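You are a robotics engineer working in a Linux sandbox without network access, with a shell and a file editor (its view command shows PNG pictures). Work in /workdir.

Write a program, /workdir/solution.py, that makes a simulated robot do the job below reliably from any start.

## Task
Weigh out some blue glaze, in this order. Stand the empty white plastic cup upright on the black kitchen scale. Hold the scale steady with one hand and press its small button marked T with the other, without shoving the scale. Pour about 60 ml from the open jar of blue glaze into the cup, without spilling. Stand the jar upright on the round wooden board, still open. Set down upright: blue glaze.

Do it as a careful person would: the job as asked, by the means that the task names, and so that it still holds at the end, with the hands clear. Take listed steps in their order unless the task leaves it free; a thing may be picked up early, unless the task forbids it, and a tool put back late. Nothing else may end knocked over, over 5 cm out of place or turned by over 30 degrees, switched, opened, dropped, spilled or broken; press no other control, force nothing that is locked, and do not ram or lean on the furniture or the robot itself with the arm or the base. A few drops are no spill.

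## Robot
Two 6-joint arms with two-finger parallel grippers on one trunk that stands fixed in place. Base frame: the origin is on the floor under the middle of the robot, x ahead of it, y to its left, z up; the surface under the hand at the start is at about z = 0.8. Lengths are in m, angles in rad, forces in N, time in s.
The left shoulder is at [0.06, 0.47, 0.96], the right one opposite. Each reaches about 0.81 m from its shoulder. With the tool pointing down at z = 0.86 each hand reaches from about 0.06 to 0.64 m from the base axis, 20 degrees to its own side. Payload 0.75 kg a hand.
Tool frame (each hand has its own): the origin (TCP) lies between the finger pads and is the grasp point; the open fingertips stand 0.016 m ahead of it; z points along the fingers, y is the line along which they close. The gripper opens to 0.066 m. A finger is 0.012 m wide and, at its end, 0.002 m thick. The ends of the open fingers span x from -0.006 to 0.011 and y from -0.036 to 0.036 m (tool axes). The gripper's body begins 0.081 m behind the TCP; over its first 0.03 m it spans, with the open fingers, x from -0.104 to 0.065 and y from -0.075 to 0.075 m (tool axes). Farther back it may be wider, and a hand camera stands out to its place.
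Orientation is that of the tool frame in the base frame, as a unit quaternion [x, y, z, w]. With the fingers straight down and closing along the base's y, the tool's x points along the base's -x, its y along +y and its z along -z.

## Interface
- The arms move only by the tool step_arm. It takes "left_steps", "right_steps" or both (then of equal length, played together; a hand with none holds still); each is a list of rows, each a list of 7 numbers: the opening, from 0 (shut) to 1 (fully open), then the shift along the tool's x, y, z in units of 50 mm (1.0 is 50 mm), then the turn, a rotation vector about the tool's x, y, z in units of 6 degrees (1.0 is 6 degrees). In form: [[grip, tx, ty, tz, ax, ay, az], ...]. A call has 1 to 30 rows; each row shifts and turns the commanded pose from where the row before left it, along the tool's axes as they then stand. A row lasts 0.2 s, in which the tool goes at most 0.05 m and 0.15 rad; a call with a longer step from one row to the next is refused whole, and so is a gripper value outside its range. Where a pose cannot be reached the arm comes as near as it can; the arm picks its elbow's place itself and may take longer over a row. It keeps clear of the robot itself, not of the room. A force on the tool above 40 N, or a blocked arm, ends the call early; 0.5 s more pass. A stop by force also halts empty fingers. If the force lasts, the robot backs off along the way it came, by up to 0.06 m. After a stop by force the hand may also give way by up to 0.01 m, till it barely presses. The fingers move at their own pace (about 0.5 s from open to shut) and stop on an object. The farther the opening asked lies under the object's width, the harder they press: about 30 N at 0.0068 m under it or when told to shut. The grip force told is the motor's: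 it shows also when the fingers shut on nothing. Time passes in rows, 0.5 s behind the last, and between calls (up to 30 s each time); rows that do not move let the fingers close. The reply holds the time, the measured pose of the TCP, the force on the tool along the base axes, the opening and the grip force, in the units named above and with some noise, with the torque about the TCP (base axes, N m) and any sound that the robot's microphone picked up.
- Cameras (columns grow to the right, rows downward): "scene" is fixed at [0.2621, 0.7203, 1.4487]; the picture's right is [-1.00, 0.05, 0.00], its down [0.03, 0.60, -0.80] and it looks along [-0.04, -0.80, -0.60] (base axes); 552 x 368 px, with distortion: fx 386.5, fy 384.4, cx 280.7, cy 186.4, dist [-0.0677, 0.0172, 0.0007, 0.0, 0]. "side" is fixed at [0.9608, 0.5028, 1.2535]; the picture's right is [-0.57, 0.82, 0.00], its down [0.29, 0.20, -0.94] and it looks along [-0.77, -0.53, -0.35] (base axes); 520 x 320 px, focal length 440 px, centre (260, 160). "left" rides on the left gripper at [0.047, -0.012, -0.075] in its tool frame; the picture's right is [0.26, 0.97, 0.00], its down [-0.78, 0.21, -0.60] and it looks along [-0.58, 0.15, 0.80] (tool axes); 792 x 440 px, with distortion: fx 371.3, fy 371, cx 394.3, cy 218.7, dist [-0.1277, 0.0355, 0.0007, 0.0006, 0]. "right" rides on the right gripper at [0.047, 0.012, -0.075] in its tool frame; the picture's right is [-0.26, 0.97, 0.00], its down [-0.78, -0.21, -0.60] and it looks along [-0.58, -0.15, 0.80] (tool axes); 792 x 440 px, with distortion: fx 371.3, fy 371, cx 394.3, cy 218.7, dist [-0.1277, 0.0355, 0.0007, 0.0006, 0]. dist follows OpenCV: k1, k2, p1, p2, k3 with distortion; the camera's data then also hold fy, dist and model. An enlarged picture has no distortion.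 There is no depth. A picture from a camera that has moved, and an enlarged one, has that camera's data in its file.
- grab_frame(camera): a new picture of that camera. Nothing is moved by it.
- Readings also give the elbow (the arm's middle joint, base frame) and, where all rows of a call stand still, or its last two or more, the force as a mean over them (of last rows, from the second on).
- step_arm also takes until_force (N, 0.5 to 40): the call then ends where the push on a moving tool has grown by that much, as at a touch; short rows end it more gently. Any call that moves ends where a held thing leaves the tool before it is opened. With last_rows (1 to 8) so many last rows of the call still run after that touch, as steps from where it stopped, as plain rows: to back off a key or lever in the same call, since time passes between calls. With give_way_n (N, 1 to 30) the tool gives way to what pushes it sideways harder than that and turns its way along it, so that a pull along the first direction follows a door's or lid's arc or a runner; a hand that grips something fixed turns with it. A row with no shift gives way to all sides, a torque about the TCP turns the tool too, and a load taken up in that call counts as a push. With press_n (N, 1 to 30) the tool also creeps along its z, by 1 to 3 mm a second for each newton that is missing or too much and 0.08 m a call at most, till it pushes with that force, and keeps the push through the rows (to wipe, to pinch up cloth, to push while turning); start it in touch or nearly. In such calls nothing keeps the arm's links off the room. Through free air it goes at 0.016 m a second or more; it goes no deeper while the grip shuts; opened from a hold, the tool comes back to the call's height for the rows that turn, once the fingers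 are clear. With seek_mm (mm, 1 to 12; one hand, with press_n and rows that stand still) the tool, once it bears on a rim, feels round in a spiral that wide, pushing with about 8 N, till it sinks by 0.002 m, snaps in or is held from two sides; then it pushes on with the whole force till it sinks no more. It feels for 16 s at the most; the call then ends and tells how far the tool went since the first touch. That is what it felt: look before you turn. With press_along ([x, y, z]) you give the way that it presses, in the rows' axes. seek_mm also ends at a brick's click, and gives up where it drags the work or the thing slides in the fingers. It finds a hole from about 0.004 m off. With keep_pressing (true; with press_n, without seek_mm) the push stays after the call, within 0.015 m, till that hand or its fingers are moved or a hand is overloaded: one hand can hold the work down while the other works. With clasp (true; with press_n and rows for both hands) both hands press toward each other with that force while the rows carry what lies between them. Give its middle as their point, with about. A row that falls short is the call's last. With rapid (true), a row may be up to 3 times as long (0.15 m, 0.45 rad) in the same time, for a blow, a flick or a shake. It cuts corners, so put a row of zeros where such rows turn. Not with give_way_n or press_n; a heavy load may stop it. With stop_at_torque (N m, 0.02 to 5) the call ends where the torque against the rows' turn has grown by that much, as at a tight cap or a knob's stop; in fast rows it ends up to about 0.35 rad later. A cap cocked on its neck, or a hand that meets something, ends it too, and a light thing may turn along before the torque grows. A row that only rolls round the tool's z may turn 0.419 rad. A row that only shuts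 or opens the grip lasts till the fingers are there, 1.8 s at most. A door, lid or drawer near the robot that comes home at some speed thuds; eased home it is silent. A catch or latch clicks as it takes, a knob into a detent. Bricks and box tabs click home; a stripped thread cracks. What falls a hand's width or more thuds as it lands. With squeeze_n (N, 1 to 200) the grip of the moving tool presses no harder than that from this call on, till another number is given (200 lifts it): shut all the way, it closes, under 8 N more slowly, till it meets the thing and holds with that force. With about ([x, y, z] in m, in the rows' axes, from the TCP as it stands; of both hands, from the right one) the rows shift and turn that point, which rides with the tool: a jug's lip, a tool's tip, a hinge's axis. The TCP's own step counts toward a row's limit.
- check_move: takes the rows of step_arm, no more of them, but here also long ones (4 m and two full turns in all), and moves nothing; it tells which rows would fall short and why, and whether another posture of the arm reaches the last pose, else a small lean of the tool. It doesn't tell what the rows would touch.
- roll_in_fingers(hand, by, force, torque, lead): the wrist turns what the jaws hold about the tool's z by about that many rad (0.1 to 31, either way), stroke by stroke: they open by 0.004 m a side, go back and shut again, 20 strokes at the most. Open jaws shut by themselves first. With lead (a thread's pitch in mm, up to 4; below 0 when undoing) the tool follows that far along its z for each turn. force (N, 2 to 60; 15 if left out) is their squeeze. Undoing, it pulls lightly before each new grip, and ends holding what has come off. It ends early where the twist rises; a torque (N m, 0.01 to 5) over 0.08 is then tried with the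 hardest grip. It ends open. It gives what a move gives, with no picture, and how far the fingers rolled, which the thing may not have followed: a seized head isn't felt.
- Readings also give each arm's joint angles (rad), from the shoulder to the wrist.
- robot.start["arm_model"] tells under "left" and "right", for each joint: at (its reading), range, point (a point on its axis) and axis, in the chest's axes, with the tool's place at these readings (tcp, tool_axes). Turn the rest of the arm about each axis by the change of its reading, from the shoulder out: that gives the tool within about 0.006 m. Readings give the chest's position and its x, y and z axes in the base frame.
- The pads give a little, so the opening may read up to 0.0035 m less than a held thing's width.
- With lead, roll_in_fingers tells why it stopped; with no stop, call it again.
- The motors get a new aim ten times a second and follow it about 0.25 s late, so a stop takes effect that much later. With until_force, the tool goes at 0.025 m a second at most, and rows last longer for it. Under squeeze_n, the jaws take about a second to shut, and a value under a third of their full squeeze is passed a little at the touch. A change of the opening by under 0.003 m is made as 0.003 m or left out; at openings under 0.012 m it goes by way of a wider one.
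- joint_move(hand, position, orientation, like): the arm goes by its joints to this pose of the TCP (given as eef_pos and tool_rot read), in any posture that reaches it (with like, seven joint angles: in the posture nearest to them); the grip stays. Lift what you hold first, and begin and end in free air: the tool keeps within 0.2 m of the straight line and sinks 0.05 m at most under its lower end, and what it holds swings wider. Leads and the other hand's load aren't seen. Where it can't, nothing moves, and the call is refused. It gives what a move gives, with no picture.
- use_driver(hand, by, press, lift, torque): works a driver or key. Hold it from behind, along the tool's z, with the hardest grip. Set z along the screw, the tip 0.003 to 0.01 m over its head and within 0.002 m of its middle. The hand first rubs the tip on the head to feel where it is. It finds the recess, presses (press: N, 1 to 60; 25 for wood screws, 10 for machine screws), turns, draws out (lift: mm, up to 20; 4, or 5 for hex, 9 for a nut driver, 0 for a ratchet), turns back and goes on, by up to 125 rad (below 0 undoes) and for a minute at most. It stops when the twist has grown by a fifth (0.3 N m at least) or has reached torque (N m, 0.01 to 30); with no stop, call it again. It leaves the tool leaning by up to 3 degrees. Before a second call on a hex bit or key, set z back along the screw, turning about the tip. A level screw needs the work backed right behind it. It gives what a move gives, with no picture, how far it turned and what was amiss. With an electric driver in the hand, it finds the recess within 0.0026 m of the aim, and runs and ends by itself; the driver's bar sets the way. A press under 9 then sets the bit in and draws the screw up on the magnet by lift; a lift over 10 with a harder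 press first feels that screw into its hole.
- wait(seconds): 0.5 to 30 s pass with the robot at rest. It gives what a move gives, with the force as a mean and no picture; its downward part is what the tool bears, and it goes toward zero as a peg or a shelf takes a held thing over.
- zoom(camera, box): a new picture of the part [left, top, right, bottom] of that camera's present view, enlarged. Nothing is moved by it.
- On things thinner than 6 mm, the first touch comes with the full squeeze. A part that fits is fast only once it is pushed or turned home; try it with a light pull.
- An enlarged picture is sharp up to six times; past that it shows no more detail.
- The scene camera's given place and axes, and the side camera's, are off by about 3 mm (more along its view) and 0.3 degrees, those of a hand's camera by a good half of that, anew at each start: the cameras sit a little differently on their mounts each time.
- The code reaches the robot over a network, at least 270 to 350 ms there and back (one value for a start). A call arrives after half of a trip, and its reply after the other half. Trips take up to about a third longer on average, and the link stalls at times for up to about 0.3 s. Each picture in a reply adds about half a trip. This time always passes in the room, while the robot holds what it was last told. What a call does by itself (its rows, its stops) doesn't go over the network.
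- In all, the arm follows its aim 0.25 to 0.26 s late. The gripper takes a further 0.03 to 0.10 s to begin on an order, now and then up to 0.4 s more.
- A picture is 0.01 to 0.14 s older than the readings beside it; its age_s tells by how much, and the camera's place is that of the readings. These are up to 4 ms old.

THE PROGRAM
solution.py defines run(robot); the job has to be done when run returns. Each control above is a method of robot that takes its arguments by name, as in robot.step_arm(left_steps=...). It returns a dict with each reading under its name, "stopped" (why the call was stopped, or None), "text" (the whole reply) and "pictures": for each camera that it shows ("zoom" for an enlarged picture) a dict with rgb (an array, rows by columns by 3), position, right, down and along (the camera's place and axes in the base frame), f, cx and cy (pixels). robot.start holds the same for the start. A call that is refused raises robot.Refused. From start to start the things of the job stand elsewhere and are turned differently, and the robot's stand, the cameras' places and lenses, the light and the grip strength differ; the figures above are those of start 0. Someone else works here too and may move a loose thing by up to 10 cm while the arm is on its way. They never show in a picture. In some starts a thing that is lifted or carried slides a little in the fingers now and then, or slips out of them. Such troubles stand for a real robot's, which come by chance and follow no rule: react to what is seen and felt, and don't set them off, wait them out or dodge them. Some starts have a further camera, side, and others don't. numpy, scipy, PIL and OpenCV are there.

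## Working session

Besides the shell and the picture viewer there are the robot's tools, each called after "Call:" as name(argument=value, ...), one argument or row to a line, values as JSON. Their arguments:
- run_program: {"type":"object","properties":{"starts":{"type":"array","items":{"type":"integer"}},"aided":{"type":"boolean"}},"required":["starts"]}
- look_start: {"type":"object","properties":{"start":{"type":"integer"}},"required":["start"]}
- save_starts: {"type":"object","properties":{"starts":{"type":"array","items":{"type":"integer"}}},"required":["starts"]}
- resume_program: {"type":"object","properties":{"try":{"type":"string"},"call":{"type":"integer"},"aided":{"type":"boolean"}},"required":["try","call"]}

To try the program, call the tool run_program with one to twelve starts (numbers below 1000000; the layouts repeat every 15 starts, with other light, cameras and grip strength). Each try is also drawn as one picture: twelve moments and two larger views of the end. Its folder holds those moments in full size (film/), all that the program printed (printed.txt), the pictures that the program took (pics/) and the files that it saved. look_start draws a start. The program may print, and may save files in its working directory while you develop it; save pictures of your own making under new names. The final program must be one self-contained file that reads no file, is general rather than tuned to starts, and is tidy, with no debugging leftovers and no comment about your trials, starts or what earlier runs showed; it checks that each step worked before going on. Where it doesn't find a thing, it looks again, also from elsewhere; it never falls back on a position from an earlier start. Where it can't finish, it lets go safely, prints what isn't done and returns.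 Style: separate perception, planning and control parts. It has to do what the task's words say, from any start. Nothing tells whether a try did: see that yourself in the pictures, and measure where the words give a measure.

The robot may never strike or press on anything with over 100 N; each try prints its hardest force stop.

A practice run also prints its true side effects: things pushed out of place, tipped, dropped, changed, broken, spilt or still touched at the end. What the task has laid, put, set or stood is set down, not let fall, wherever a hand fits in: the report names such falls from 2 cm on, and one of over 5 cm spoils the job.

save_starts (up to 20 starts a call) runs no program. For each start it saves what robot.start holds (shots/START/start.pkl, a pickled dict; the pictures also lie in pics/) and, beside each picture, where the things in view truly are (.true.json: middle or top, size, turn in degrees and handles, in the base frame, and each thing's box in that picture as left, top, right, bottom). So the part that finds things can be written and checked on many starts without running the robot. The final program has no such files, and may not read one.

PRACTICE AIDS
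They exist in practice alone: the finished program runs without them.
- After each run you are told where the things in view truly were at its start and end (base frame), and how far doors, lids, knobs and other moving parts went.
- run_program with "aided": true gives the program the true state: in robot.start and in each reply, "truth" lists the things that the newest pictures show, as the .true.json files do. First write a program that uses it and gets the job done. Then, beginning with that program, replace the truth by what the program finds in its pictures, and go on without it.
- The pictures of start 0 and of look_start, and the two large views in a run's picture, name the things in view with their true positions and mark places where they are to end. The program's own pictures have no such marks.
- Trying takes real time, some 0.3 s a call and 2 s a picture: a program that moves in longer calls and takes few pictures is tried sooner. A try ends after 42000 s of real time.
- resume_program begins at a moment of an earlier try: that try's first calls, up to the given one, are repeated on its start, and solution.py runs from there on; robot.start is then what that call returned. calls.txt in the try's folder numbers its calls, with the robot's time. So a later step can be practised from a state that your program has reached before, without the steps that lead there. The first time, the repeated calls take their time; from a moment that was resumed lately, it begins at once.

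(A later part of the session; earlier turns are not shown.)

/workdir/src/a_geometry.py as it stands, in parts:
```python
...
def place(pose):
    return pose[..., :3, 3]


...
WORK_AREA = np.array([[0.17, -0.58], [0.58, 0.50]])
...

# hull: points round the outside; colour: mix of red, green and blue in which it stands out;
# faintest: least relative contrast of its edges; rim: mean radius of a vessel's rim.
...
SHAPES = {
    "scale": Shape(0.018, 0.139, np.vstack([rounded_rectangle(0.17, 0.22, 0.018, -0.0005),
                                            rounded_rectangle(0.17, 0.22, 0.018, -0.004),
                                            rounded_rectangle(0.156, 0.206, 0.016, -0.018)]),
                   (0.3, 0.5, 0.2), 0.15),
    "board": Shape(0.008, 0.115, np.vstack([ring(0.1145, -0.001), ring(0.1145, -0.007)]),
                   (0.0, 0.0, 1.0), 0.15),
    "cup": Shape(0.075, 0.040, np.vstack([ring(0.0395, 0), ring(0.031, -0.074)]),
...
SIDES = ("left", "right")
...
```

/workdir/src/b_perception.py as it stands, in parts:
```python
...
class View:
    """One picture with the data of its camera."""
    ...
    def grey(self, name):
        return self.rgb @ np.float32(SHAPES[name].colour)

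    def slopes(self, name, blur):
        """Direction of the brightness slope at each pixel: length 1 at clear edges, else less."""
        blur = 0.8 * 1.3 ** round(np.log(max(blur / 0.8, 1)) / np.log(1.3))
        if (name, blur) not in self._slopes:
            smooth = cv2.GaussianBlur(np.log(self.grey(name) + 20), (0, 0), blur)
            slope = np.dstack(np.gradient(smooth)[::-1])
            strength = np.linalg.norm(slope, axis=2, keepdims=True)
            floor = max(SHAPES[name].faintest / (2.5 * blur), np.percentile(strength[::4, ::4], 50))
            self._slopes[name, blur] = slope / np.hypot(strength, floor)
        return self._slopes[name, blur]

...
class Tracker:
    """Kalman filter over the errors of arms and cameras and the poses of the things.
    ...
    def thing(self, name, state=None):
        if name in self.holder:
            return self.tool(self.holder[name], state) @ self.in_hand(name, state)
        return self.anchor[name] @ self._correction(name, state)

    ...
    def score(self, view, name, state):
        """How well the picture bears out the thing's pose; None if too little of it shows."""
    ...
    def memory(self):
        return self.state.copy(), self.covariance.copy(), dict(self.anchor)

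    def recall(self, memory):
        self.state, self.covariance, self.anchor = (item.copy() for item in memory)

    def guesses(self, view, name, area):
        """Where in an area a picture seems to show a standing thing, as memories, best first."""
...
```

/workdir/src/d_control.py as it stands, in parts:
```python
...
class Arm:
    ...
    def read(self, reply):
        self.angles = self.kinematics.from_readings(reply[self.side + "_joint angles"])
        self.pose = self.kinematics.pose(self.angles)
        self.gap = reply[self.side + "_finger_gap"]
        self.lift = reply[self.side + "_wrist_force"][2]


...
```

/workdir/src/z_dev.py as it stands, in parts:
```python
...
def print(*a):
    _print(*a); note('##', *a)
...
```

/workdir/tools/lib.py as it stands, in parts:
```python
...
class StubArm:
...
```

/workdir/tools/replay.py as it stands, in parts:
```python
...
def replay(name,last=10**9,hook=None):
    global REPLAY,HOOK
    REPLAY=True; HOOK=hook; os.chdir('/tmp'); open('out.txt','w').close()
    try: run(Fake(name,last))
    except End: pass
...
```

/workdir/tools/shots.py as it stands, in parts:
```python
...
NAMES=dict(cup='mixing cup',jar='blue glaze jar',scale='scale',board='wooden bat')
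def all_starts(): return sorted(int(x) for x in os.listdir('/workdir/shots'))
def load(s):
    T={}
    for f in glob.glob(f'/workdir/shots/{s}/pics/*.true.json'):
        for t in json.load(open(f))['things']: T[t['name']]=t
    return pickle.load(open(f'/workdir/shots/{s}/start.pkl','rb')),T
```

```bash
cd /workdir; cat src/e_job.py src/z_dev.py
```

```text
# ======================================================================================
# The job
# ======================================================================================


class Job:
    """The steps of the task. Each can be started again from wherever it went wrong."""

    SQUEEZE = {"cup": 12, "jar": 200}
    GRAMS_PER_RADIAN = 5 / DEG

    def __init__(self, robot):
        self.arms = {side: Arm(robot.start, side) for side in SIDES}
        self.eyes = Eyes(robot, self.arms)
        self.tracker = self.eyes.tracker
        self.planner = Planner(self.arms, self.eyes)
        self.control = Controller(robot, self.arms, self.tracker)
        self.taken_from = {}
        self.poured = 0

    # ---- moving and looking

    def free_hands(self, point):
        """The empty hands, the nearest to a point first."""
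        return sorted((side for side in SIDES if not self.tracker.held_by(side)),
                      key=lambda side: np.linalg.norm(self.arms[side].kinematics.shoulder - point))

    def move(self, side, pose):
        pace = 0.5 if self.tracker.held_by(side) else 1.0
        self.control.follow(side, self.planner.route(side, pose), pace)

    def rest(self, *sides):
        for side in sides:
            pose = self.planner.resting(side)
            if not self.tracker.held_by(side) and np.linalg.norm(self.tracker.tool(side) - pose) > 0.1:
                self.move(side, pose)

    def face(self, side, targets, seen_from, **options):
        """Bring a hand's camera to a new place from which it sees the targets."""
        self.move(side, self.planner.viewpoint(side, targets, seen_from, **options))
        self.control.grip(side, FULL_GAP)
        seen_from.append(self.tracker.angles(side))

    def find(self, name):
        """Search for a thing, first near where it last was, and from several places."""
        areas = [WORK_AREA]
        if name in self.tracker.anchor:
            last = place(self.tracker.thing(name))[:2]
            areas.insert(0, np.array([last - 0.13, last + 0.13]))
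        for area in areas:
            width = area[1, 1] - area[0, 1]
            for y in np.linspace(*area[:, 1], 2 * int(np.ceil(width / 0.4)) + 1)[1::2]:
                middle, seen_from = np.array([area[:, 0].mean(), y, TABLE + 0.04]), []
                side = self.free_hands(middle)[0]
                self.rest(OTHER[side])
                for _ in range(2):
                    self.face(side, middle + ring(0.1, 0, 16), seen_from, ignore=[name])
                    if self.eyes.search(side, name, area):
                        return
            if any(self.eyes.search(camera, name, area) for camera in self.eyes.fixed):
                return
        raise Trouble(f"the {name} is nowhere to be seen")

    def is_in_place(self, name, side=None):
        """Whether any camera, a hand's first, shows a thing where it is expected."""
        cameras = [side, *self.eyes.fixed, OTHER[side]] if side else [*self.eyes.fixed, *SIDES]
        return name in self.tracker.anchor and any(self.eyes.confirms(camera, name) for camera in cameras)

    def locate(self, *names):
        for name in names:
            if not self.is_in_place(name):
                self.find(name)

    def check(self, name, side):
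        if not self.is_in_place(name, side):
            raise Trouble(f"the {name} is no longer where it was")

    def weigh(self, side, coming=np.zeros((0, 4))):
        """Read the scale with an empty hand's camera or a fixed one, moving the hand if need be."""
        seen_from = [self.tracker.angles(side)]
        for _ in range(4):
            for camera in [side, *self.eyes.fixed]:
                grams = self.eyes.grams(camera)
                if grams is not None:
                    return grams
            self.face(side, carry(self.tracker.thing("scale"), DISPLAY_OUTLINE), seen_from, coming=coming)
        raise Trouble("the scale's display cannot be read")

    # ---- handling the vessels

    def stands_on(self, name, support):
        if name in self.tracker.holder:
            return False
        return self.tracker.support_at(place(self.tracker.thing(name)), SHAPES[name].radius) == support

    def check_hold(self, name):
        """Make sure that a vessel is still in the fingers, and see how it lies in them."""
        side = self.tracker.holder[name]
        if self.arms[side].gap < 0.001:
            raise Trouble(f"the {name} is not in the fingers")
        self.tracker.may_have_slid(name)
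        if not self.is_in_place(name, side):
            self.tracker.may_have_slid(name, 4)
            self.is_in_place(name, side)

    def pick_up(self, name, support):
        self.rest(*SIDES)
        self.locate(name)
        side, turn, grip = self.planner.grasp(name, support)
        self.control.grip(side, PINCH_GAP)
        self.move(side, raised(self.tracker.thing(name) @ turn @ grip, HOVER))
        for height in (0.036, 0):
            if name not in self.eyes.look(side):
                self.back_off()
                self.find(name)
                raise Trouble(f"the {name} was not where it had been")
            self.control.reach(side, raised(self.tracker.thing(name) @ turn @ grip, height), pace=0.3)
        self.eyes.look(side)
        self.taken_from[name] = self.tracker.thing(name) @ turn
        self.control.grip(side, 0, squeeze_n=5)
        self.control.grip(side, 0, squeeze_n=self.SQUEEZE[name])
        self.tracker.picked_up(name, side, self.taken_from[name])
        self.control.rise(side, 0.03, pace=0.25)
        self.check_hold(name)

    def set_down(self, name, pose):
        """Lower the held vessel till it stands at this pose, let go and draw the fingers out."""
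        side = self.tracker.holder[name]
        tool = pose @ np.linalg.inv(self.tracker.in_hand(name))
        if not self.control.touch(side, tool, force=4, beyond=0.012):
            raise Trouble(f"the {name} met nothing to stand on")
        for gap in (0.01, 0.023):
            self.control.grip(side, gap)
        self.tracker.let_go(name)
        self.control.rise(side, HOVER, pace=0.3)

    def put_back(self, name):
        """Stand a held vessel where it was taken from."""
        side, pose = self.tracker.holder[name], self.taken_from[name]
        self.move(side, raised(pose, 0.03) @ np.linalg.inv(self.tracker.in_hand(name)))
        self.set_down(name, pose)

    def stand(self, name, support):
        """Stand a vessel on the scale or the board, unless it is there."""
        self.locate(support)
        if name not in self.tracker.holder:
            self.locate(name)
            if self.stands_on(name, support):
                return
            self.pick_up(name, support)
        side = self.tracker.holder[name]
        self.rest(OTHER[side])
        spot = self.planner.spot(name, support)
        self.move(side, raised(self.tracker.thing(support) @ spot, 0.03) @ np.linalg.inv(self.tracker.in_hand(name)))
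        self.check_hold(name)
        self.check(support, side)
        self.set_down(name, self.tracker.thing(support) @ spot)
        self.check(name, side)
        if not self.stands_on(name, support):
            raise Trouble(f"the {name} does not stand on the {support}")

    # ---- the steps

    def survey(self):
        """Find the things, and learn each arm's errors by looking at them from several postures."""
        for name in SHAPES:
            any(self.eyes.search(camera, name, WORK_AREA) for camera in self.eyes.fixed)
        if "scale" not in self.tracker.anchor:
            self.find("scale")
        for side in SIDES:
            self.rest(OTHER[side])
            seen_from, good_views = [], 0
            while good_views < 4:
                if len(seen_from) > 6:
                    raise Trouble(f"the {side} hand's camera does not make out the scale")
                self.face(side, carry(self.tracker.thing("scale"), SHAPES["scale"].hull[:24]), seen_from)
                if "scale" in self.eyes.look(side):
                    good_views += 1
                elif not self.is_in_place("scale"):
                    self.find("scale")
        for name in SHAPES:
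            if name not in self.tracker.anchor:
                self.find(name)

    def place_cup(self):
        self.stand("cup", "scale")

    def tare(self):
        self.rest(*SIDES)
        self.stand("cup", "scale")
        holder, hold, press = self.planner.tare()
        presser = OTHER[holder]
        poses = {holder: hold, presser: press}
        for side, pose in poses.items():
            self.control.grip(side, 0, squeeze_n=200)
            self.move(side, raised(self.tracker.thing("scale") @ pose, HOVER))
            self.check("scale", side)
        for side, pose in poses.items():
            self.control.reach(side, raised(self.tracker.thing("scale") @ pose, 0.025), tolerance=0.004)
            self.check("scale", side)
        if not self.control.touch(holder, self.tracker.thing("scale") @ hold, force=7, beyond=0.012):
            raise Trouble("the steadying hand did not meet the scale")
        self.check("scale", presser)
        self.control.touch(presser, self.tracker.thing("scale") @ press, force=27, beyond=0.012)
        self.control.rise(presser, HOVER)
        self.control.rise(holder, HOVER)
        self.rest(presser)
        if self.weigh(holder) > 1:
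            raise Trouble("the scale does not show zero")

    def tip_jar(self, azimuth, tilts, spare=0.0, pace=0.5):
        """Take the jar through these tilts, with its lip over the cup."""
        side = self.tracker.holder["jar"]
        jars = raised(pouring(self.tracker.thing("cup"), azimuth, np.array(tilts)), spare)
        way = self.arms[side].kinematics.solve(jars @ np.linalg.inv(self.tracker.in_hand("jar")))
        self.control.follow(side, np.vstack([self.tracker.angles(side), way]), pace)

    def right_jar(self, azimuth):
        """Tip the jar back, rising a little as it starts."""
        tilts = np.linspace(tilt_of(self.tracker.thing("jar")), 0, 16)[1:]
        self.tip_jar(azimuth, tilts, spare=0.015)

    def dose(self, azimuth, watcher, swept):
        """Tip the jar a little at a time till the scale shows enough."""
        wanted = TARGET_ML * GRAMS_PER_ML - 1
        self.tip_jar(azimuth, np.linspace(0, 24 * DEG, 9))
        self.check("cup", watcher)
        while self.poured < wanted - 1:
            self.check_hold("jar")
            tilt = tilt_of(self.tracker.thing("jar"))
            if tilt > 92 * DEG:
                raise Trouble("no more glaze comes out of the jar")
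            step = np.clip((wanted - self.poured) / self.GRAMS_PER_RADIAN, 0.5 * DEG, 2 * DEG)
            self.tip_jar(azimuth, [tilt + (step if self.poured else 3 * DEG)])
            if self.poured:
                self.control.wait(1)
            self.poured = self.weigh(watcher, swept)

    def pour(self):
        if "jar" not in self.tracker.holder:
            self.stand("cup", "scale")
            self.pick_up("jar", "board")
        side = self.tracker.holder["jar"]
        watcher = OTHER[side]
        self.rest(watcher)
        self.locate("scale", "cup")
        if not self.stands_on("cup", "scale"):
            self.put_back("jar")
            raise Trouble("the cup is no longer on the scale")
        azimuth, swept = self.planner.pour()
        targets = np.vstack([carry(self.tracker.thing("scale"), DISPLAY_OUTLINE),
                             carry(self.tracker.thing("cup"), ring(0.055, 0, 8))])
        self.face(watcher, targets, [], coming=swept)
        self.poured = self.weigh(watcher, swept)
        self.check("cup", watcher)
        upright = pouring(self.tracker.thing("cup"), azimuth, 0.0)
        self.move(side, raised(upright, 0.01) @ np.linalg.inv(self.tracker.in_hand("jar")))
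        self.check_hold("jar")
        self.check("cup", watcher)
        try:
            self.dose(azimuth, watcher, swept)
        finally:
            self.right_jar(azimuth)
        self.poured = self.weigh(watcher, swept)

    def place_jar(self):
        self.stand("jar", "board")
        self.rest(*SIDES)

    # ---- when something has gone wrong

    def back_off(self):
        """Take note of what has left the fingers, and lift the hands clear of the things."""
        for side in SIDES:
            name = self.tracker.held_by(side)
            if name and self.arms[side].gap < 0.001:
                self.tracker.let_go(name)
                self.control.grip(side, PINCH_GAP)
            missing = TABLE + (0.13 if self.tracker.held_by(side) else 0.17) - self.tracker.tool(side)[2, 3]
            if missing > 0.005:
                self.control.rise(side, missing)

    def give_up(self):
        """Stand down whatever is held, and take the hands away."""
        self.back_off()
        for name in list(self.tracker.holder):
            self.put_back(name)
        self.rest(*SIDES)


def attempt(step, job, tries, errors):
    """Try a step several times. Returns what went wrong last, or None if it worked."""
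    for count in range(tries):
        try:
            if count:
                job.back_off()
            step()
            return None
        except errors as error:
            trouble = error
            print(f"Setback: {trouble}.")
    return trouble


def run(robot):
    job = Job(robot)
    errors = (Trouble, robot.Refused)
    steps = [("find the things", job.survey),
             ("stand the cup on the scale", job.place_cup),
             ("tare the scale", job.tare),
             (f"pour {TARGET_ML} ml of glaze", job.pour),
             ("stand the jar on the board", job.place_jar)]
    for index, (_, step) in enumerate(steps):
        trouble = attempt(step, job, 5, errors)
        if trouble:
            attempt(job.give_up, job, 3, errors)
            print(f"Not done ({trouble}): " + "; ".join(title for title, _ in steps[index:]) + ".")
            return
    print(f"Done: the scale shows {job.poured} g of glaze.")


# ---------------- development logging (not part of the final program)
import pickle, time, traceback, builtins, os
_LOG = []
def note(*a):
    with open('out.txt', 'a') as f: builtins.print(*a, file=f)
_print = builtins.print
def print(*a):
    _print(*a); note('##', *a)
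_T = {}
_TN = dict(cup='mixing cup', jar='blue glaze jar', scale='scale', board='wooden bat')
def _slim(r):
    r = dict(r)
    if r.get('pictures'): r['pictures'] = {c: {k: (cv2.imencode('.png', np.asarray(v))[1] if k == 'rgb' else v) for k, v in p.items()} for c, p in r['pictures'].items()}
    return r
class Spy:
    def __init__(s, robot):
        s.r = robot; s.Refused = robot.Refused; s.start = robot.start; s.t = 0; s.n = 0; s.truth(s.start)
    def truth(s, r):
        for t in r.get('truth', []): _T[t['name']] = t
        s.t = r.get('time_s', s.t)
    def __getattr__(s, name):
        def call(**kw):
            s.n += 1
            try: r = getattr(s.r, name)(**kw)
            except s.Refused as e: _LOG.append((name, kw, str(e))); raise
            if not REPLAY: _LOG.append((name, kw, _slim(r)))
            s.truth(r)
            if name == 'step_arm':
                extra = [l for l in r['text'].split('\n') if l and not l.startswith(('left', 'right', 'chest', 'time_s'))]
                if extra: note('   TEXT', extra)
            return r
        return call
REPLAY = False; HOOK = None
def _wrap(cls, name, show):
    f = getattr(cls, name)
    def g(self, *a, **k):
        t = time.process_time(); r = f(self, *a, **k); txt = show(self, r, *a)
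        if txt is not None: note(f'[{SPY.n} t={SPY.t}] {name} {txt}' + (f' cpu {time.process_time()-t:.1f}' if time.process_time() - t > 1 else ''))
        return r
    setattr(cls, name, g)
def _f(v, k=1, d=0): return '(' + ' '.join(f'{x*k:.{d}f}' for x in v) + ')'
def _err(tr, n):
    t = _T.get(_TN[n])
    if not t: return ''
    P = tr.thing(n); e = _f(carry(P, -UP[None] * SHAPES[n].height / 2)[0] - t['centre'], 1e3)
    return e + (f" tilt {tilt_of(P)/DEG:.0f}/{t['tilt']}" if n in tr.holder or t['tilt'] else '')
def _obs(tr, r, view, names, *a):
    if HOOK: HOOK(tr, view, names, r)
    sc = {n: tr.score(view, n, tr.state) for n in names}
    return view.camera + ('Z ' if not view.distortion.any() else ' ') + ' '.join(f"{n}{'' if n in r else '!'} {s:.2f}{_err(tr, n)}" for n, s in sc.items() if s is not None)
def _pose(P): return _f(place(P), 1e3) + f' lean {180-tilt_of(P)/DEG:.0f}'
_wrap(Tracker, 'observe', _obs)
_wrap(Tracker, 'guesses', lambda s, r, v, n, a: f'{v.camera} {n} ' + ' '.join(_f(place(m[2][n]), 1e3) for m in r))
_wrap(Eyes, 'grams', lambda s, r, c: f'{c} {r}')
_wrap(Job, 'move', lambda s, r, h, P: f'{h} {_pose(P)} err {_f(place(s.tracker.tool(h)-P),1e3)} q {_f(s.arms[h].angles,1/DEG)}')
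_wrap(Controller, 'reach', lambda s, r, h, P, *a: f'{h} {_pose(P)} err {_f(place(s.tracker.tool(h)-P),1e3,1)} F {s.arms[h].lift} other {s.arms[OTHER[h]].lift} gap {s.arms[h].gap}')
_wrap(Controller, 'touch', lambda s, r, h, P, *a: f'{h} {r} off {_f(place(s.tracker.tool(h)-P),1e3,1)}')
_wrap(Controller, 'grip', lambda s, r, h, g: f'{h} {g} -> {s.arms[h].gap}')
_wrap(Planner, 'grasp', lambda s, r, *a: f'{a} {r[0]} grip {_f(turn_of(r[2]),1/DEG)}')
_wrap(Planner, 'tare', lambda s, r: f'holder {r[0]} {_pose(r[1])} {_pose(r[2])}')
_wrap(Planner, 'pour', lambda s, r: f'az {r[0]/DEG:.0f}')
_wrap(Planner, 'viewpoint', lambda s, r, *a: '')
_wrap(Job, 'tip_jar', lambda s, r, az, t, *a: f'{t[-1]/DEG:.1f} -> {tilt_of(s.tracker.thing("jar"))/DEG:.1f} lip {_f(carry(s.tracker.thing("jar"), np.array([[.0305,0,0]]))[0]-place(s.tracker.thing("cup")),1e3)}')
for _n in ('survey', 'place_cup', 'tare', 'pour', 'place_jar'):
    _wrap(Job, _n, lambda s, r: '=========== ' + ' '.join(_f(s.tracker.offsets(h), 1/DEG, 1) for h in SIDES))
_run = run
def run(robot):
    global SPY
    SPY = Spy(robot)
    try: _run(SPY)
    except Exception: print(traceback.format_exc()[-900:])
    finally:
        note('cpu', time.process_time(), 'calls', SPY.n, 't', SPY.t)
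        if not REPLAY: pickle.dump(dict(start=_slim(robot.start), log=_LOG), open('log.pkl', 'wb'))
```

```bash
cd /workdir; cat tools/replay.py tools/lib.py tools/shots.py tools/tdet.py; cat /tmp/t14.py /tmp/t15.py; ls runs | tail -5; ls runs/017_start2 | head
```

```text
"""replay.py RUN calls(comma list) [cols scale]: re-run current src on a logged run, draw overlays of the given calls"""
import os,sys,glob,pickle
os.environ['OMP_NUM_THREADS']='1'
sys.path.insert(0,'/workdir/tools'); from mont import mont
for f in sorted(glob.glob('/workdir/src/[a-z]_*.py')): exec(compile(open(f).read(),f,'exec'))
np.set_printoptions(precision=4,suppress=True,linewidth=170)
_l=open('/workdir/tools/lib.py').read(); exec(_l[_l.index('def overlay'):])
def fat(r):
    r=dict(r)
    if r.get('pictures'): r['pictures']={c:dict(p,rgb=cv2.imdecode(p['rgb'],1)) for c,p in r['pictures'].items()}
    return r
class End(BaseException): pass
class Fake:
    class Refused(Exception): pass
    def __init__(s,run,last=10**9): s.D=pickle.load(open(glob.glob(f'/workdir/runs/{run}*/log.pkl')[0],'rb')); s.start=fat(s.D['start']); s.i=0; s.last=last
    def __getattr__(s,name):
        def call(**kw):
            if s.i>=min(len(s.D['log']),s.last): raise End
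            n,k,r=s.D['log'][s.i]; s.i+=1
            if n!=name or k.get('camera')!=kw.get('camera'): _print('diverged at',s.i,n,name); raise End
            if isinstance(r,str): raise s.Refused(r)
            return fat(r)
        return call
def replay(name,last=10**9,hook=None):
    global REPLAY,HOOK
    REPLAY=True; HOOK=hook; os.chdir('/tmp'); open('out.txt','w').close()
    try: run(Fake(name,last))
    except End: pass
if __name__=='__main__':
    want=[int(x) for x in sys.argv[2].split(',')]; ims=[];tags=[]
    def hook(tr,view,names,ok):
        if SPY.n in want: ims.append(overlay(tr,view,names)); tags.append(f'{SPY.n} {view.camera} {ok}')
    replay(sys.argv[1],max(want),hook)
    mont([cv2.resize(i,(round(i.shape[1]*440/i.shape[0]),440)) for i in ims],'/workdir/view/a.png',int(sys.argv[3]) if len(sys.argv)>3 else 2,float(sys.argv[4]) if len(sys.argv)>4 else 1,tags)
import sys,glob,time,pickle,json
sys.path.insert(0,'/workdir/tools')
import shots; from mont import mont
for f in sorted(glob.glob('/workdir/src/[a-y]_*.py')): exec(compile(open(f).read(),f,'exec'))
np.set_printoptions(precision=4,suppress=True,linewidth=170)
class StubArm:
    def __init__(s,start,side,read=None):
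        s.kinematics=Kinematics(start,side); s.side=side; s.set(read or start)
    def set(s,r): s.angles=s.kinematics.from_readings(r[s.side+'_joint angles']); s.pose=s.kinematics.pose(s.angles); s.gap=r[s.side+'_finger_gap']
def overlay(tr,view,names,k=1):
    im=cv2.resize(view.rgb[:,:,::-1].astype(np.uint8),None,fx=k,fy=k,interpolation=cv2.INTER_CUBIC)
    for n in names:
        if n not in tr.anchor: continue
        e=tr._showing(view,n,tr.state)[0]; px,nn=view.project(e,tr._in_camera(view,n,tr.state))
        for p,s in zip(px,e.polarity): cv2.circle(im,tuple(np.round(((p+.5)*k-.5)*8).astype(int)),8,{1:(0,0,255),0:(0,200,0),-1:(255,0,255)}[s],-1,cv2.LINE_AA,3)
    return im
import json,glob,os,pickle,numpy as np
NAMES=dict(cup='mixing cup',jar='blue glaze jar',scale='scale',board='wooden bat')
def all_starts(): return sorted(int(x) for x in os.listdir('/workdir/shots'))
def load(s):
    T={}
    for f in glob.glob(f'/workdir/shots/{s}/pics/*.true.json'):
        for t in json.load(open(f))['things']: T[t['name']]=t
    return pickle.load(open(f'/workdir/shots/{s}/start.pkl','rb')),T
import os; os.environ['OMP_NUM_THREADS']=os.environ['OPENBLAS_NUM_THREADS']='1'
exec(open('/workdir/tools/lib.py').read()); cv2.setNumThreads(1)
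from multiprocessing import Pool
cam=sys.argv[1]
def one(s):
    st,T=shots.load(s); arms={h:StubArm(st,h) for h in SIDES}; tr=Tracker(arms,['scene','side']); v=View(cam,st['pictures'][cam]); out={}
    for n in ('scale','board','jar','cup'):
        t=T.get(shots.NAMES[n]); log=[]; sc=tr.score
        def rec(view,name,state):
            r=sc(view,name,state); P=tr.thing(name,state); e=np.linalg.norm(place(P)[:2]-t['centre'][:2]); ye=(np.degrees(np.arctan2(P[1,0],P[0,0]))-t['yaw']+180)%360-180 if n=='scale' else 0
            log.append((r or 0,e,ye)); return r
        tr.score=rec; ok=tr.search(v,n,WORK_AREA); tr.score=sc
        good=[l for l in log if l[1]<.02 and abs(l[2])<5]; flip=[l for l in log if l[1]<.02 and abs(l[2])>170]; bad=[l for l in log if l[1]>.03]
        out[n]=(max(good)[0] if good else -1,max(good)[1] if good else -1,max(bad)[0] if bad else 0,max(flip)[0] if flip else 0)
    return s,out
S=shots.all_starts()[:int(sys.argv[2])] if len(sys.argv)>2 else shots.all_starts()
R=Pool(2).map(one,S)
for n in SHAPES:
    A=np.array([o[n] for s,o in R]); print(n,'true',np.percentile(A[:,0],[0,5,25,50,100]).round(2),'err',np.percentile(A[:,1],[50,100]).round(4),'false',np.percentile(A[:,2],[50,90,100]).round(2))
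    print('   weak',[(s,*np.round([o[n][0],o[n][2],o[n][3]],2).tolist()) for s,o in R if o[n][0]<max(o[n][2]+.12,o[n][3]+.08,Tracker.CONVINCING[n]+.05)])
exec(open('/workdir/tools/lib.py').read())
class R: pass
def setup(s):
    st,T=shots.load(s); r=R(); r.start=st; job=Job(r)
    for n in SHAPES: t=T[shots.NAMES[n]]; job.tracker.stands_at(n,standing(n,t['centre'],t.get('yaw',0)*DEG))
    return job
def put(job,h,P,gap=None):
    a=job.arms[h]; a.angles=a.kinematics.solve(P); a.pose=a.kinematics.pose(a.angles)
    if gap is not None: a.gap=gap
_ch=cheapest; C=[]
def cheapest(c,what,limit=6): C.append(f'{what.split()[0][:4]} {c.min():.1f}'); return _ch(c,what,limit)
def go(job,h,P,gap=None):
    if gap is not None: job.arms[h].gap=gap
    job.planner.route(h,P); put(job,h,P)
def sim(job,shake=lambda n:None):
    pl,tr=job.planner,job.tracker; L=lambda P:f'{180-tilt_of(P)/DEG:.0f}'
    def rest():
        for h in SIDES:
            if not tr.held_by(h): go(job,h,pl.resting(h))
    for h in SIDES:
        go(job,OTHER[h],pl.resting(OTHER[h])); sf=[]
        for k in range(4 if FULL else 0): go(job,h,pl.viewpoint(h,carry(tr.thing('scale'),SHAPES['scale'].hull[:24]),sf)); sf.append(tr.angles(h))
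    def pick(n,sup):
        rest(); h,turn,grip=pl.grasp(n,sup); P=tr.thing(n)@turn; go(job,h,raised(P@grip,HOVER),.03); put(job,h,P@grip,.003); tr.picked_up(n,h,P); put(job,h,raised(P@grip,.03)); C.append(f'<{h} {L(grip)}>'); return h,grip
    def down(n,sup,h,grip):
        rest(); P=tr.thing(sup)@pl.spot(n,sup); go(job,h,raised(P@grip,.03)); put(job,h,P@grip); tr.let_go(n); put(job,h,raised(P@grip,HOVER),.02)
    C.clear(); down('cup','scale',*pick('cup','scale')); rest()
    h,a,b=pl.tare(); C.append(f'<{h} {L(a)} {L(b)}>'); go(job,h,raised(tr.thing('scale')@a,HOVER),0); go(job,OTHER[h],raised(tr.thing('scale')@b,HOVER),0); go(job,OTHER[h],pl.resting(OTHER[h]))
    h,grip=pick('jar','board'); az,sw=pl.pour(); C.append(f'<az {az/DEG:.0f}>')
    go(job,OTHER[h],pl.viewpoint(OTHER[h],np.vstack([carry(tr.thing("scale"), DISPLAY_OUTLINE),carry(tr.thing("cup"), ring(0.055, 0, 8))]),coming=sw),.066)
    go(job,h,raised(pouring(tr.thing('cup'),az,0.),.01)@grip); down('jar','board',h,grip); rest()
FULL=False
if __name__=='__main__':
  for s in range(15):
    t=time.time()
    try: sim(setup(s))
    except Trouble as e: C.append('TROUBLE '+str(e))
    print(s,f'{time.time()-t:.0f}s',*[c for c in C if not(c.startswith('move') and float(c[5:])<1)])
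import pickle,sys
exec(open('/workdir/tools/replay.py').read().split("if __name__")[0])
def history(run):
    """true command per call, from the logged rows"""
    F=Fake(run); out=[]; arms={h:Arm(F.start,h) for h in SIDES}; cmd={h:arms[h].pose for h in SIDES}
    for i,(n,k,r) in enumerate(F.D['log']):
        if n not in('step_arm','wait') or isinstance(r,str): continue
        before={h:arms[h].angles for h in SIDES}
        for a in arms.values(): a.read(r)
        for h in SIDES:
            rows=k.get(h+'_steps')
            if not rows: continue
            P=[cmd[h]]
            for w in rows: P.append(P[-1]@frame(np.array(w[1:4])*.05,np.array(w[4:])*6*DEG))
            cmd[h]=arms[h].pose if r['stopped'] else P[-1]; Q=arms[h].kinematics.solve(np.array(P))
            out.append(dict(n=i+1,h=h,q=arms[h].angles,moved=arms[h].angles-before[h],lead=Q[-1]-arms[h].angles,last=Q[-1]-Q[max(0,len(Q)-5)],gap=arms[h].gap,rows=len(rows),pose=arms[h].pose,kin=arms[h].kinematics))
    return out
if __name__=='__main__':
  H=history(sys.argv[1])
  for j in range(6):
    for h in SIDES:
      for load in(0,1):
        A=[(np.sign(x['last'][j]),x['lead'][j]/DEG) for x in H if x['h']==h and abs(x['moved'][j])>.5*DEG and abs(x['last'][j])>.5*DEG and x['moved'][j]*x['last'][j]>0 and (h=='right' and .003<x['gap']<.007)==load and x['q'][2]>.35]
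        if len(A)>3: A=np.array(A); _print(j,h,load,*[f'{s:+d} n{(A[:,0]==s).sum()} {np.percentile(A[A[:,0]==s,1],[10,50,90]).round(2)}' for s in(1,-1) if (A[:,0]==s).any()])
011_start2
012_start2
013_start2
014_start2
017_start2
calls.txt
film
film.png
log.pkl
out.txt
pics
printed.txt
solution.py
```

```bash
cd /workdir; python3 - <<'E'
import re
p='src/b_perception.py'; s=open(p).read()
s=s.replace("""        return self.rgb @ np.float32(SHAPES[name].colour)
""","""        return np.exp(np.log(self.rgb + 20) @ np.float32(SHAPES[name].colour))
""").replace("cv2.GaussianBlur(np.log(self.grey(name) + 20), (0, 0), blur)","cv2.GaussianBlur(np.log(self.grey(name)), (0, 0), blur)")
open(p,'w').write(s)
p='src/a_geometry.py'; s=open(p).read()
s=s.replace("(0.0, 0.0, 1.0), 0.15),","(-0.7, 0.0, 1.0), 0.08),").replace("colour: mix of red, green and blue in which it stands out;","colour: powers of red, green and blue that bring it out;")
open(p,'w').write(s)
E
cat > tools/tdet.py <<'E'
import os; os.environ['OMP_NUM_THREADS']=os.environ['OPENBLAS_NUM_THREADS']='1'
exec(open('/workdir/tools/lib.py').read()); cv2.setNumThreads(1)
from multiprocessing import Pool
cam=sys.argv[1]; NAMES=sys.argv[2].split(',')
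def one(s):
    st,T=shots.load(s); arms={h:StubArm(st,h) for h in SIDES}; tr=Tracker(arms,['scene','side']); v=View(cam,st['pictures'][cam]); out={}
    for n in NAMES:
        t=T.get(shots.NAMES[n]); log=[]; m0=tr.memory(); keep=m0
        for m in tr.guesses(v,n,WORK_AREA):
            tr.recall(m); P=tr.thing(n); e=np.linalg.norm(place(P)[:2]-t['centre'][:2]); ye=(np.degrees(np.arctan2(P[1,0],P[0,0]))-t['yaw']+180)%360-180 if n=='scale' else 0
            log.append((tr.score(v,n,tr.state) or 0,e,ye))
            if e<.02 and abs(ye)<5 and keep is m0: keep=m
        tr.recall(keep)
        good=[l for l in log if l[1]<.02 and abs(l[2])<5]; flip=[l for l in log if l[1]<.02 and abs(l[2])>170]; bad=[l for l in log if l[1]>.03]
        out[n]=(max(good)[0] if good else -1,max(good)[1] if good else -1,max(bad)[0] if bad else 0,max(flip)[0] if flip else 0)
    return s,out
S=shots.all_starts()[:int(sys.argv[3])] if len(sys.argv)>3 else shots.all_starts()
R=Pool(2).map(one,S)
for n in NAMES:
    A=np.array([o[n] for s,o in R]); print(n,'true',np.percentile(A[:,0],[0,5,25,50,100]).round(2),'err',np.percentile(A[:,1],[50,100]).round(4),'false',np.percentile(A[:,2],[50,90,100]).round(2))
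    print('   weak',[(s,*np.round([o[n][0],o[n][2],o[n][3]],2).tolist()) for s,o in R if o[n][0]<max(o[n][2]+.12,o[n][3]+.08,Tracker.CONVINCING[n]+.05)])
E
time python3 tools/tdet.py scene scale,board,cup,jar; time python3 tools/tdet.py side scale,board,cup,jar
```

```text
scale true [-1.   -1.    0.42  0.67  0.89] err [0.0065 0.0187] false [0.26 0.42 0.69]
   weak [(1, -1.0, 0.21, 0.0), (4, 0.31, 0.29, 0.29), (6, -1.0, 0.43, 0.34), (7, 0.72, 0.69, 0.39), (8, 0.41, 0.32, 0.34), (9, 0.43, 0.28, 0.0), (14, -1.0, 0.34, 0.0), (16, 0.38, 0.29, 0.0), (19, 0.4, 0.35, 0.22), (107, 0.45, 0.0, 0.37), (108, 0.66, 0.55, 0.32), (112, 0.36, 0.22, 0.46), (113, -1.0, 0.24, 0.0), (118, -1.0, 0.37, 0.0), (122, 0.4, 0.3, 0.21), (128, 0.46, 0.26, 0.33), (130, 0.32, 0.0, 0.26), (133, 0.4, 0.39, 0.33), (134, -1.0, 0.31, 0.0), (139, -1.0, 0.48, 0.0)]
board true [0.44 0.58 0.68 0.78 0.9 ] err [0.0064 0.0176] false [0.   0.25 0.29]
   weak [(0, 0.44, 0.22, 0.0), (100, 0.46, 0.27, 0.0)]
cup true [-1.   -1.    0.52  0.6   0.79] err [0.0057 0.019 ] false [0.33 0.41 0.54]
   weak [(1, 0.34, 0.45, 0.0), (15, 0.61, 0.54, 0.0), (18, -1.0, 0.46, 0.0), (107, -1.0, 0.29, 0.0), (114, -1.0, 0.34, 0.0), (115, -1.0, 0.34, 0.0), (130, 0.53, 0.48, 0.0), (133, 0.5, 0.39, 0.0), (136, 0.43, 0.36, 0.0)]
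jar true [-1.   -1.    0.49  0.52  0.65] err [0.0057 0.015 ] false [0.22 0.36 0.54]
   weak [(0, 0.39, 0.2, 0.0), (1, 0.4, 0.3, 0.0), (4, -1.0, 0.25, 0.0), (6, -1.0, 0.25, 0.0), (9, -1.0, 0.4, 0.0), (19, 0.38, 0.26, 0.0), (101, 0.53, 0.54, 0.0), (110, 0.41, 0.23, 0.0), (120, 0.49, 0.43, 0.0), (123, 0.48, 0.37, 0.0), (130, -1, 0, 0), (134, 0.41, 0.36, 0.0), (136, 0.45, 0.36, 0.0), (139, 0.39, 0.0, 0.0)]
scale true [-1.   -1.   -1.    0.29  0.77] err [0.005  0.0198] false [0.26 0.4  0.53]
   weak [(0, 0.31, 0.25, 0.28), (1, 0.33, 0.31, 0.0), (2, 0.33, 0.23, 0.0), (3, -1.0, 0.24, 0.0), (6, 0.34, 0.32, 0.21), (7, -1, 0, 0), (8, -1.0, 0.22, 0.28), (9, -1.0, 0.23, 0.0), (10, 0.52, 0.5, 0.46), (11, -1.0, 0.21, 0.3), (12, 0.34, 0.42, 0.0), (13, -1.0, 0.3, 0.0), (14, 0.3, 0.27, 0.37), (16, 0.54, 0.0, 0.49), (19, 0.41, 0.27, 0.4), (100, -1, 0, 0), (102, 0.44, 0.24, 0.0), (103, -1.0, 0.53, 0.0), (104, -1.0, 0.27, 0.0), (105, 0.27, 0.24, 0.0), (106, -1.0, 0.22, 0.0), (108, -1.0, 0.26, 0.0), (109, -1.0, 0.31, 0.0), (110, -1.0, 0.31, 0.0), (112, 0.59, 0.5, 0.44), (113, -1.0, 0.32, 0.0), (114, -1.0, 0.26, 0.0), (115, 0.34, 0.38, 0.0), (116, -1.0, 0.27, 0.0), (117, -1.0, 0.38, 0.0), (118, -1.0, 0.25, 0.25), (119, 0.37, 0.0, 0.26), (121, 0.24, 0.31, 0.0), (122, -1.0, 0.26, 0.0), (123, 0.27, 0.24, 0.31), (124, 0.28, 0.0, 0.23), (125, -1.0, 0.22, 0.0), (126, -1, 0, 0), (128, -1.0, 0.32, 0.0), (131, -1.0, 0.23, 0.0), (133, -1.0, 0.22, 0.0), (135, -1.0, 0.25, 0.26), (136, -1.0, 0.41, 0.0), (138, 0.31, 0.43, 0.33)]
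board true [-1.   -1.    0.33  0.53  0.89] err [0.0051 0.019 ] false [0.11 0.3  0.43]
   weak [(0, -1, 0, 0), (1, -1.0, 0.34, 0.0), (7, -1.0, 0.23, 0.0), (10, -1.0, 0.43, 0.0), (12, 0.45, 0.24, 0.0), (15, 0.32, 0.27, 0.0), (19, 0.4, 0.21, 0.0), (101, -1, 0, 0), (105, 0.33, 0.0, 0.0), (110, 0.29, 0.22, 0.0), (111, 0.46, 0.0, 0.0), (113, -1.0, 0.22, 0.0), (114, -1.0, 0.25, 0.0), (115, 0.33, 0.0, 0.0), (119, -1.0, 0.32, 0.0), (120, -1.0, 0.32, 0.0), (126, 0.31, 0.0, 0.0), (128, 0.3, 0.0, 0.0), (129, 0.41, 0.0, 0.0), (131, 0.46, 0.0, 0.0), (135, -1.0, 0.24, 0.0), (136, 0.42, 0.22, 0.0), (138, 0.42, 0.0, 0.0)]
cup true [-1.    0.37  0.58  0.64  0.76] err [0.0054 0.0142] false [0.28 0.44 0.54]
   weak [(16, 0.57, 0.5, 0.0), (107, -1.0, 0.22, 0.0), (111, -1.0, 0.38, 0.0), (120, 0.52, 0.54, 0.0), (137, -1.0, 0.31, 0.0)]
jar true [-1.   -1.    0.32  0.4   0.62] err [0.0047 0.0177] false [0.2  0.31 0.51]
   weak [(4, 0.39, 0.0, 0.0), (5, 0.19, 0.0, 0.0), (6, 0.41, 0.2, 0.0), (7, -1.0, 0.19, 0.0), (8, 0.35, 0.0, 0.0), (9, 0.37, 0.21, 0.0), (10, -1.0, 0.27, 0.0), (13, -1, 0, 0), (14, 0.4, 0.22, 0.0), (15, 0.4, 0.29, 0.0), (16, 0.36, 0.0, 0.0), (17, 0.31, 0.21, 0.0), (18, 0.35, 0.22, 0.0), (102, -1.0, 0.23, 0.0), (103, 0.33, 0.22, 0.0), (104, 0.39, 0.0, 0.0), (106, -1, 0, 0), (109, -1, 0, 0), (112, 0.29, 0.19, 0.0), (113, -1, 0, 0), (115, 0.37, 0.29, 0.0), (117, 0.43, 0.33, 0.0), (118, 0.41, 0.23, 0.0), (120, -1, 0, 0), (121, -1.0, 0.3, 0.0), (123, 0.36, 0.3, 0.0), (124, 0.38, 0.0, 0.0), (126, 0.27, 0.0, 0.0), (127, 0.32, 0.24, 0.0), (132, -1, 0, 0), (133, 0.45, 0.35, 0.0), (134, 0.36, 0.18, 0.0), (137, 0.54, 0.51, 0.0), (138, 0.35, 0.2, 0.0), (139, -1, 0, 0)]
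real	4m35.890s
user	8m18.434s
sys	0m15.267s

real	4m8.276s
user	7m36.622s
sys	0m13.956s
```

```bash
cd /workdir; grep -n "board" runs/017_start2/out.txt | cut -c1-170 | head -30; python3 -c "
exec(open('tools/replay.py').read().split('if __name__')[0]); replay('017_start2',40)"; grep -n board /tmp/out.txt | cut -c1-170
```

```text
3:[3 t=0.0] guesses scene board (370 -364 808)
4:[4 t=0.0] observe sceneZ board! 0.20(-9 -4 0)
5:[5 t=0.0] guesses side board (378 -372 808) (618 -340 808)
6:[6 t=0.0] observe sideZ board! 0.40(1 -8 0)
7:[7 t=0.0] observe sideZ board! 0.11(244 18 0)
49:[35 t=88.0] guesses right board (370 -364 808)
50:[36 t=88.0] observe rightZ board 0.67(-5 -4 0)
122:[101 t=199.5] grasp ('jar', 'board') right grip (-121 -121 13)
125:[104 t=205.4] observe right scale 0.60(-2 -4 -1) jar 0.79(-3 -6 0) board 0.55(-3 -5 0)
127:[108 t=210.2] observe right jar 0.79(-3 -6 0) board 0.52(-4 -4 0)
129:[110 t=213.0] observe right jar 0.66(-3 -5 0) board 0.46(-3 -4 0)
133:[114 t=220.4] observe right jar 0.67(-0 -3 -0) tilt 4/1 board! 0.43(-3 -4 0)
142:[120 t=227.5] observe left scale 0.74(-1 -4 -1) cup 0.61(-1 -4 -0) jar 0.50(-3 -4 -1) tilt 1/0 board 0.76(-4 -4 0)
145:[123 t=235.7] observe left scale 0.74(-1 -4 -1) cup 0.70(-2 -4 -0) jar 0.47(-2 -4 -0) tilt 1/2 board 0.79(-4 -4 0)
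147:[125 t=240.5] observe left scale 0.75(-2 -4 -1) cup 0.63(-3 -5 -0) jar 0.53(-1 -4 1) tilt 24/24 board 0.77(-4 -4 0)
208:[175 t=292.5] observe sceneZ board! 0.15(-4 -4 0)
209:[176 t=292.5] observe sideZ board 0.76(-4 -4 0)
214:[182 t=306.9] observe sceneZ board! 0.08(-4 -4 0)
215:[183 t=306.9] observe sideZ board 0.75(-4 -4 0)
224:[191 t=319.7] observe right jar 0.83(-3 -4 0) board 0.67(-5 -4 0)
diverged at 5 grab_frame grab_frame
3:[3 t=0.0] guesses scene board (370 -364 808) (354 -364 808)
4:[4 t=0.0] observe sceneZ board 0.77(-9 -2 0)
```

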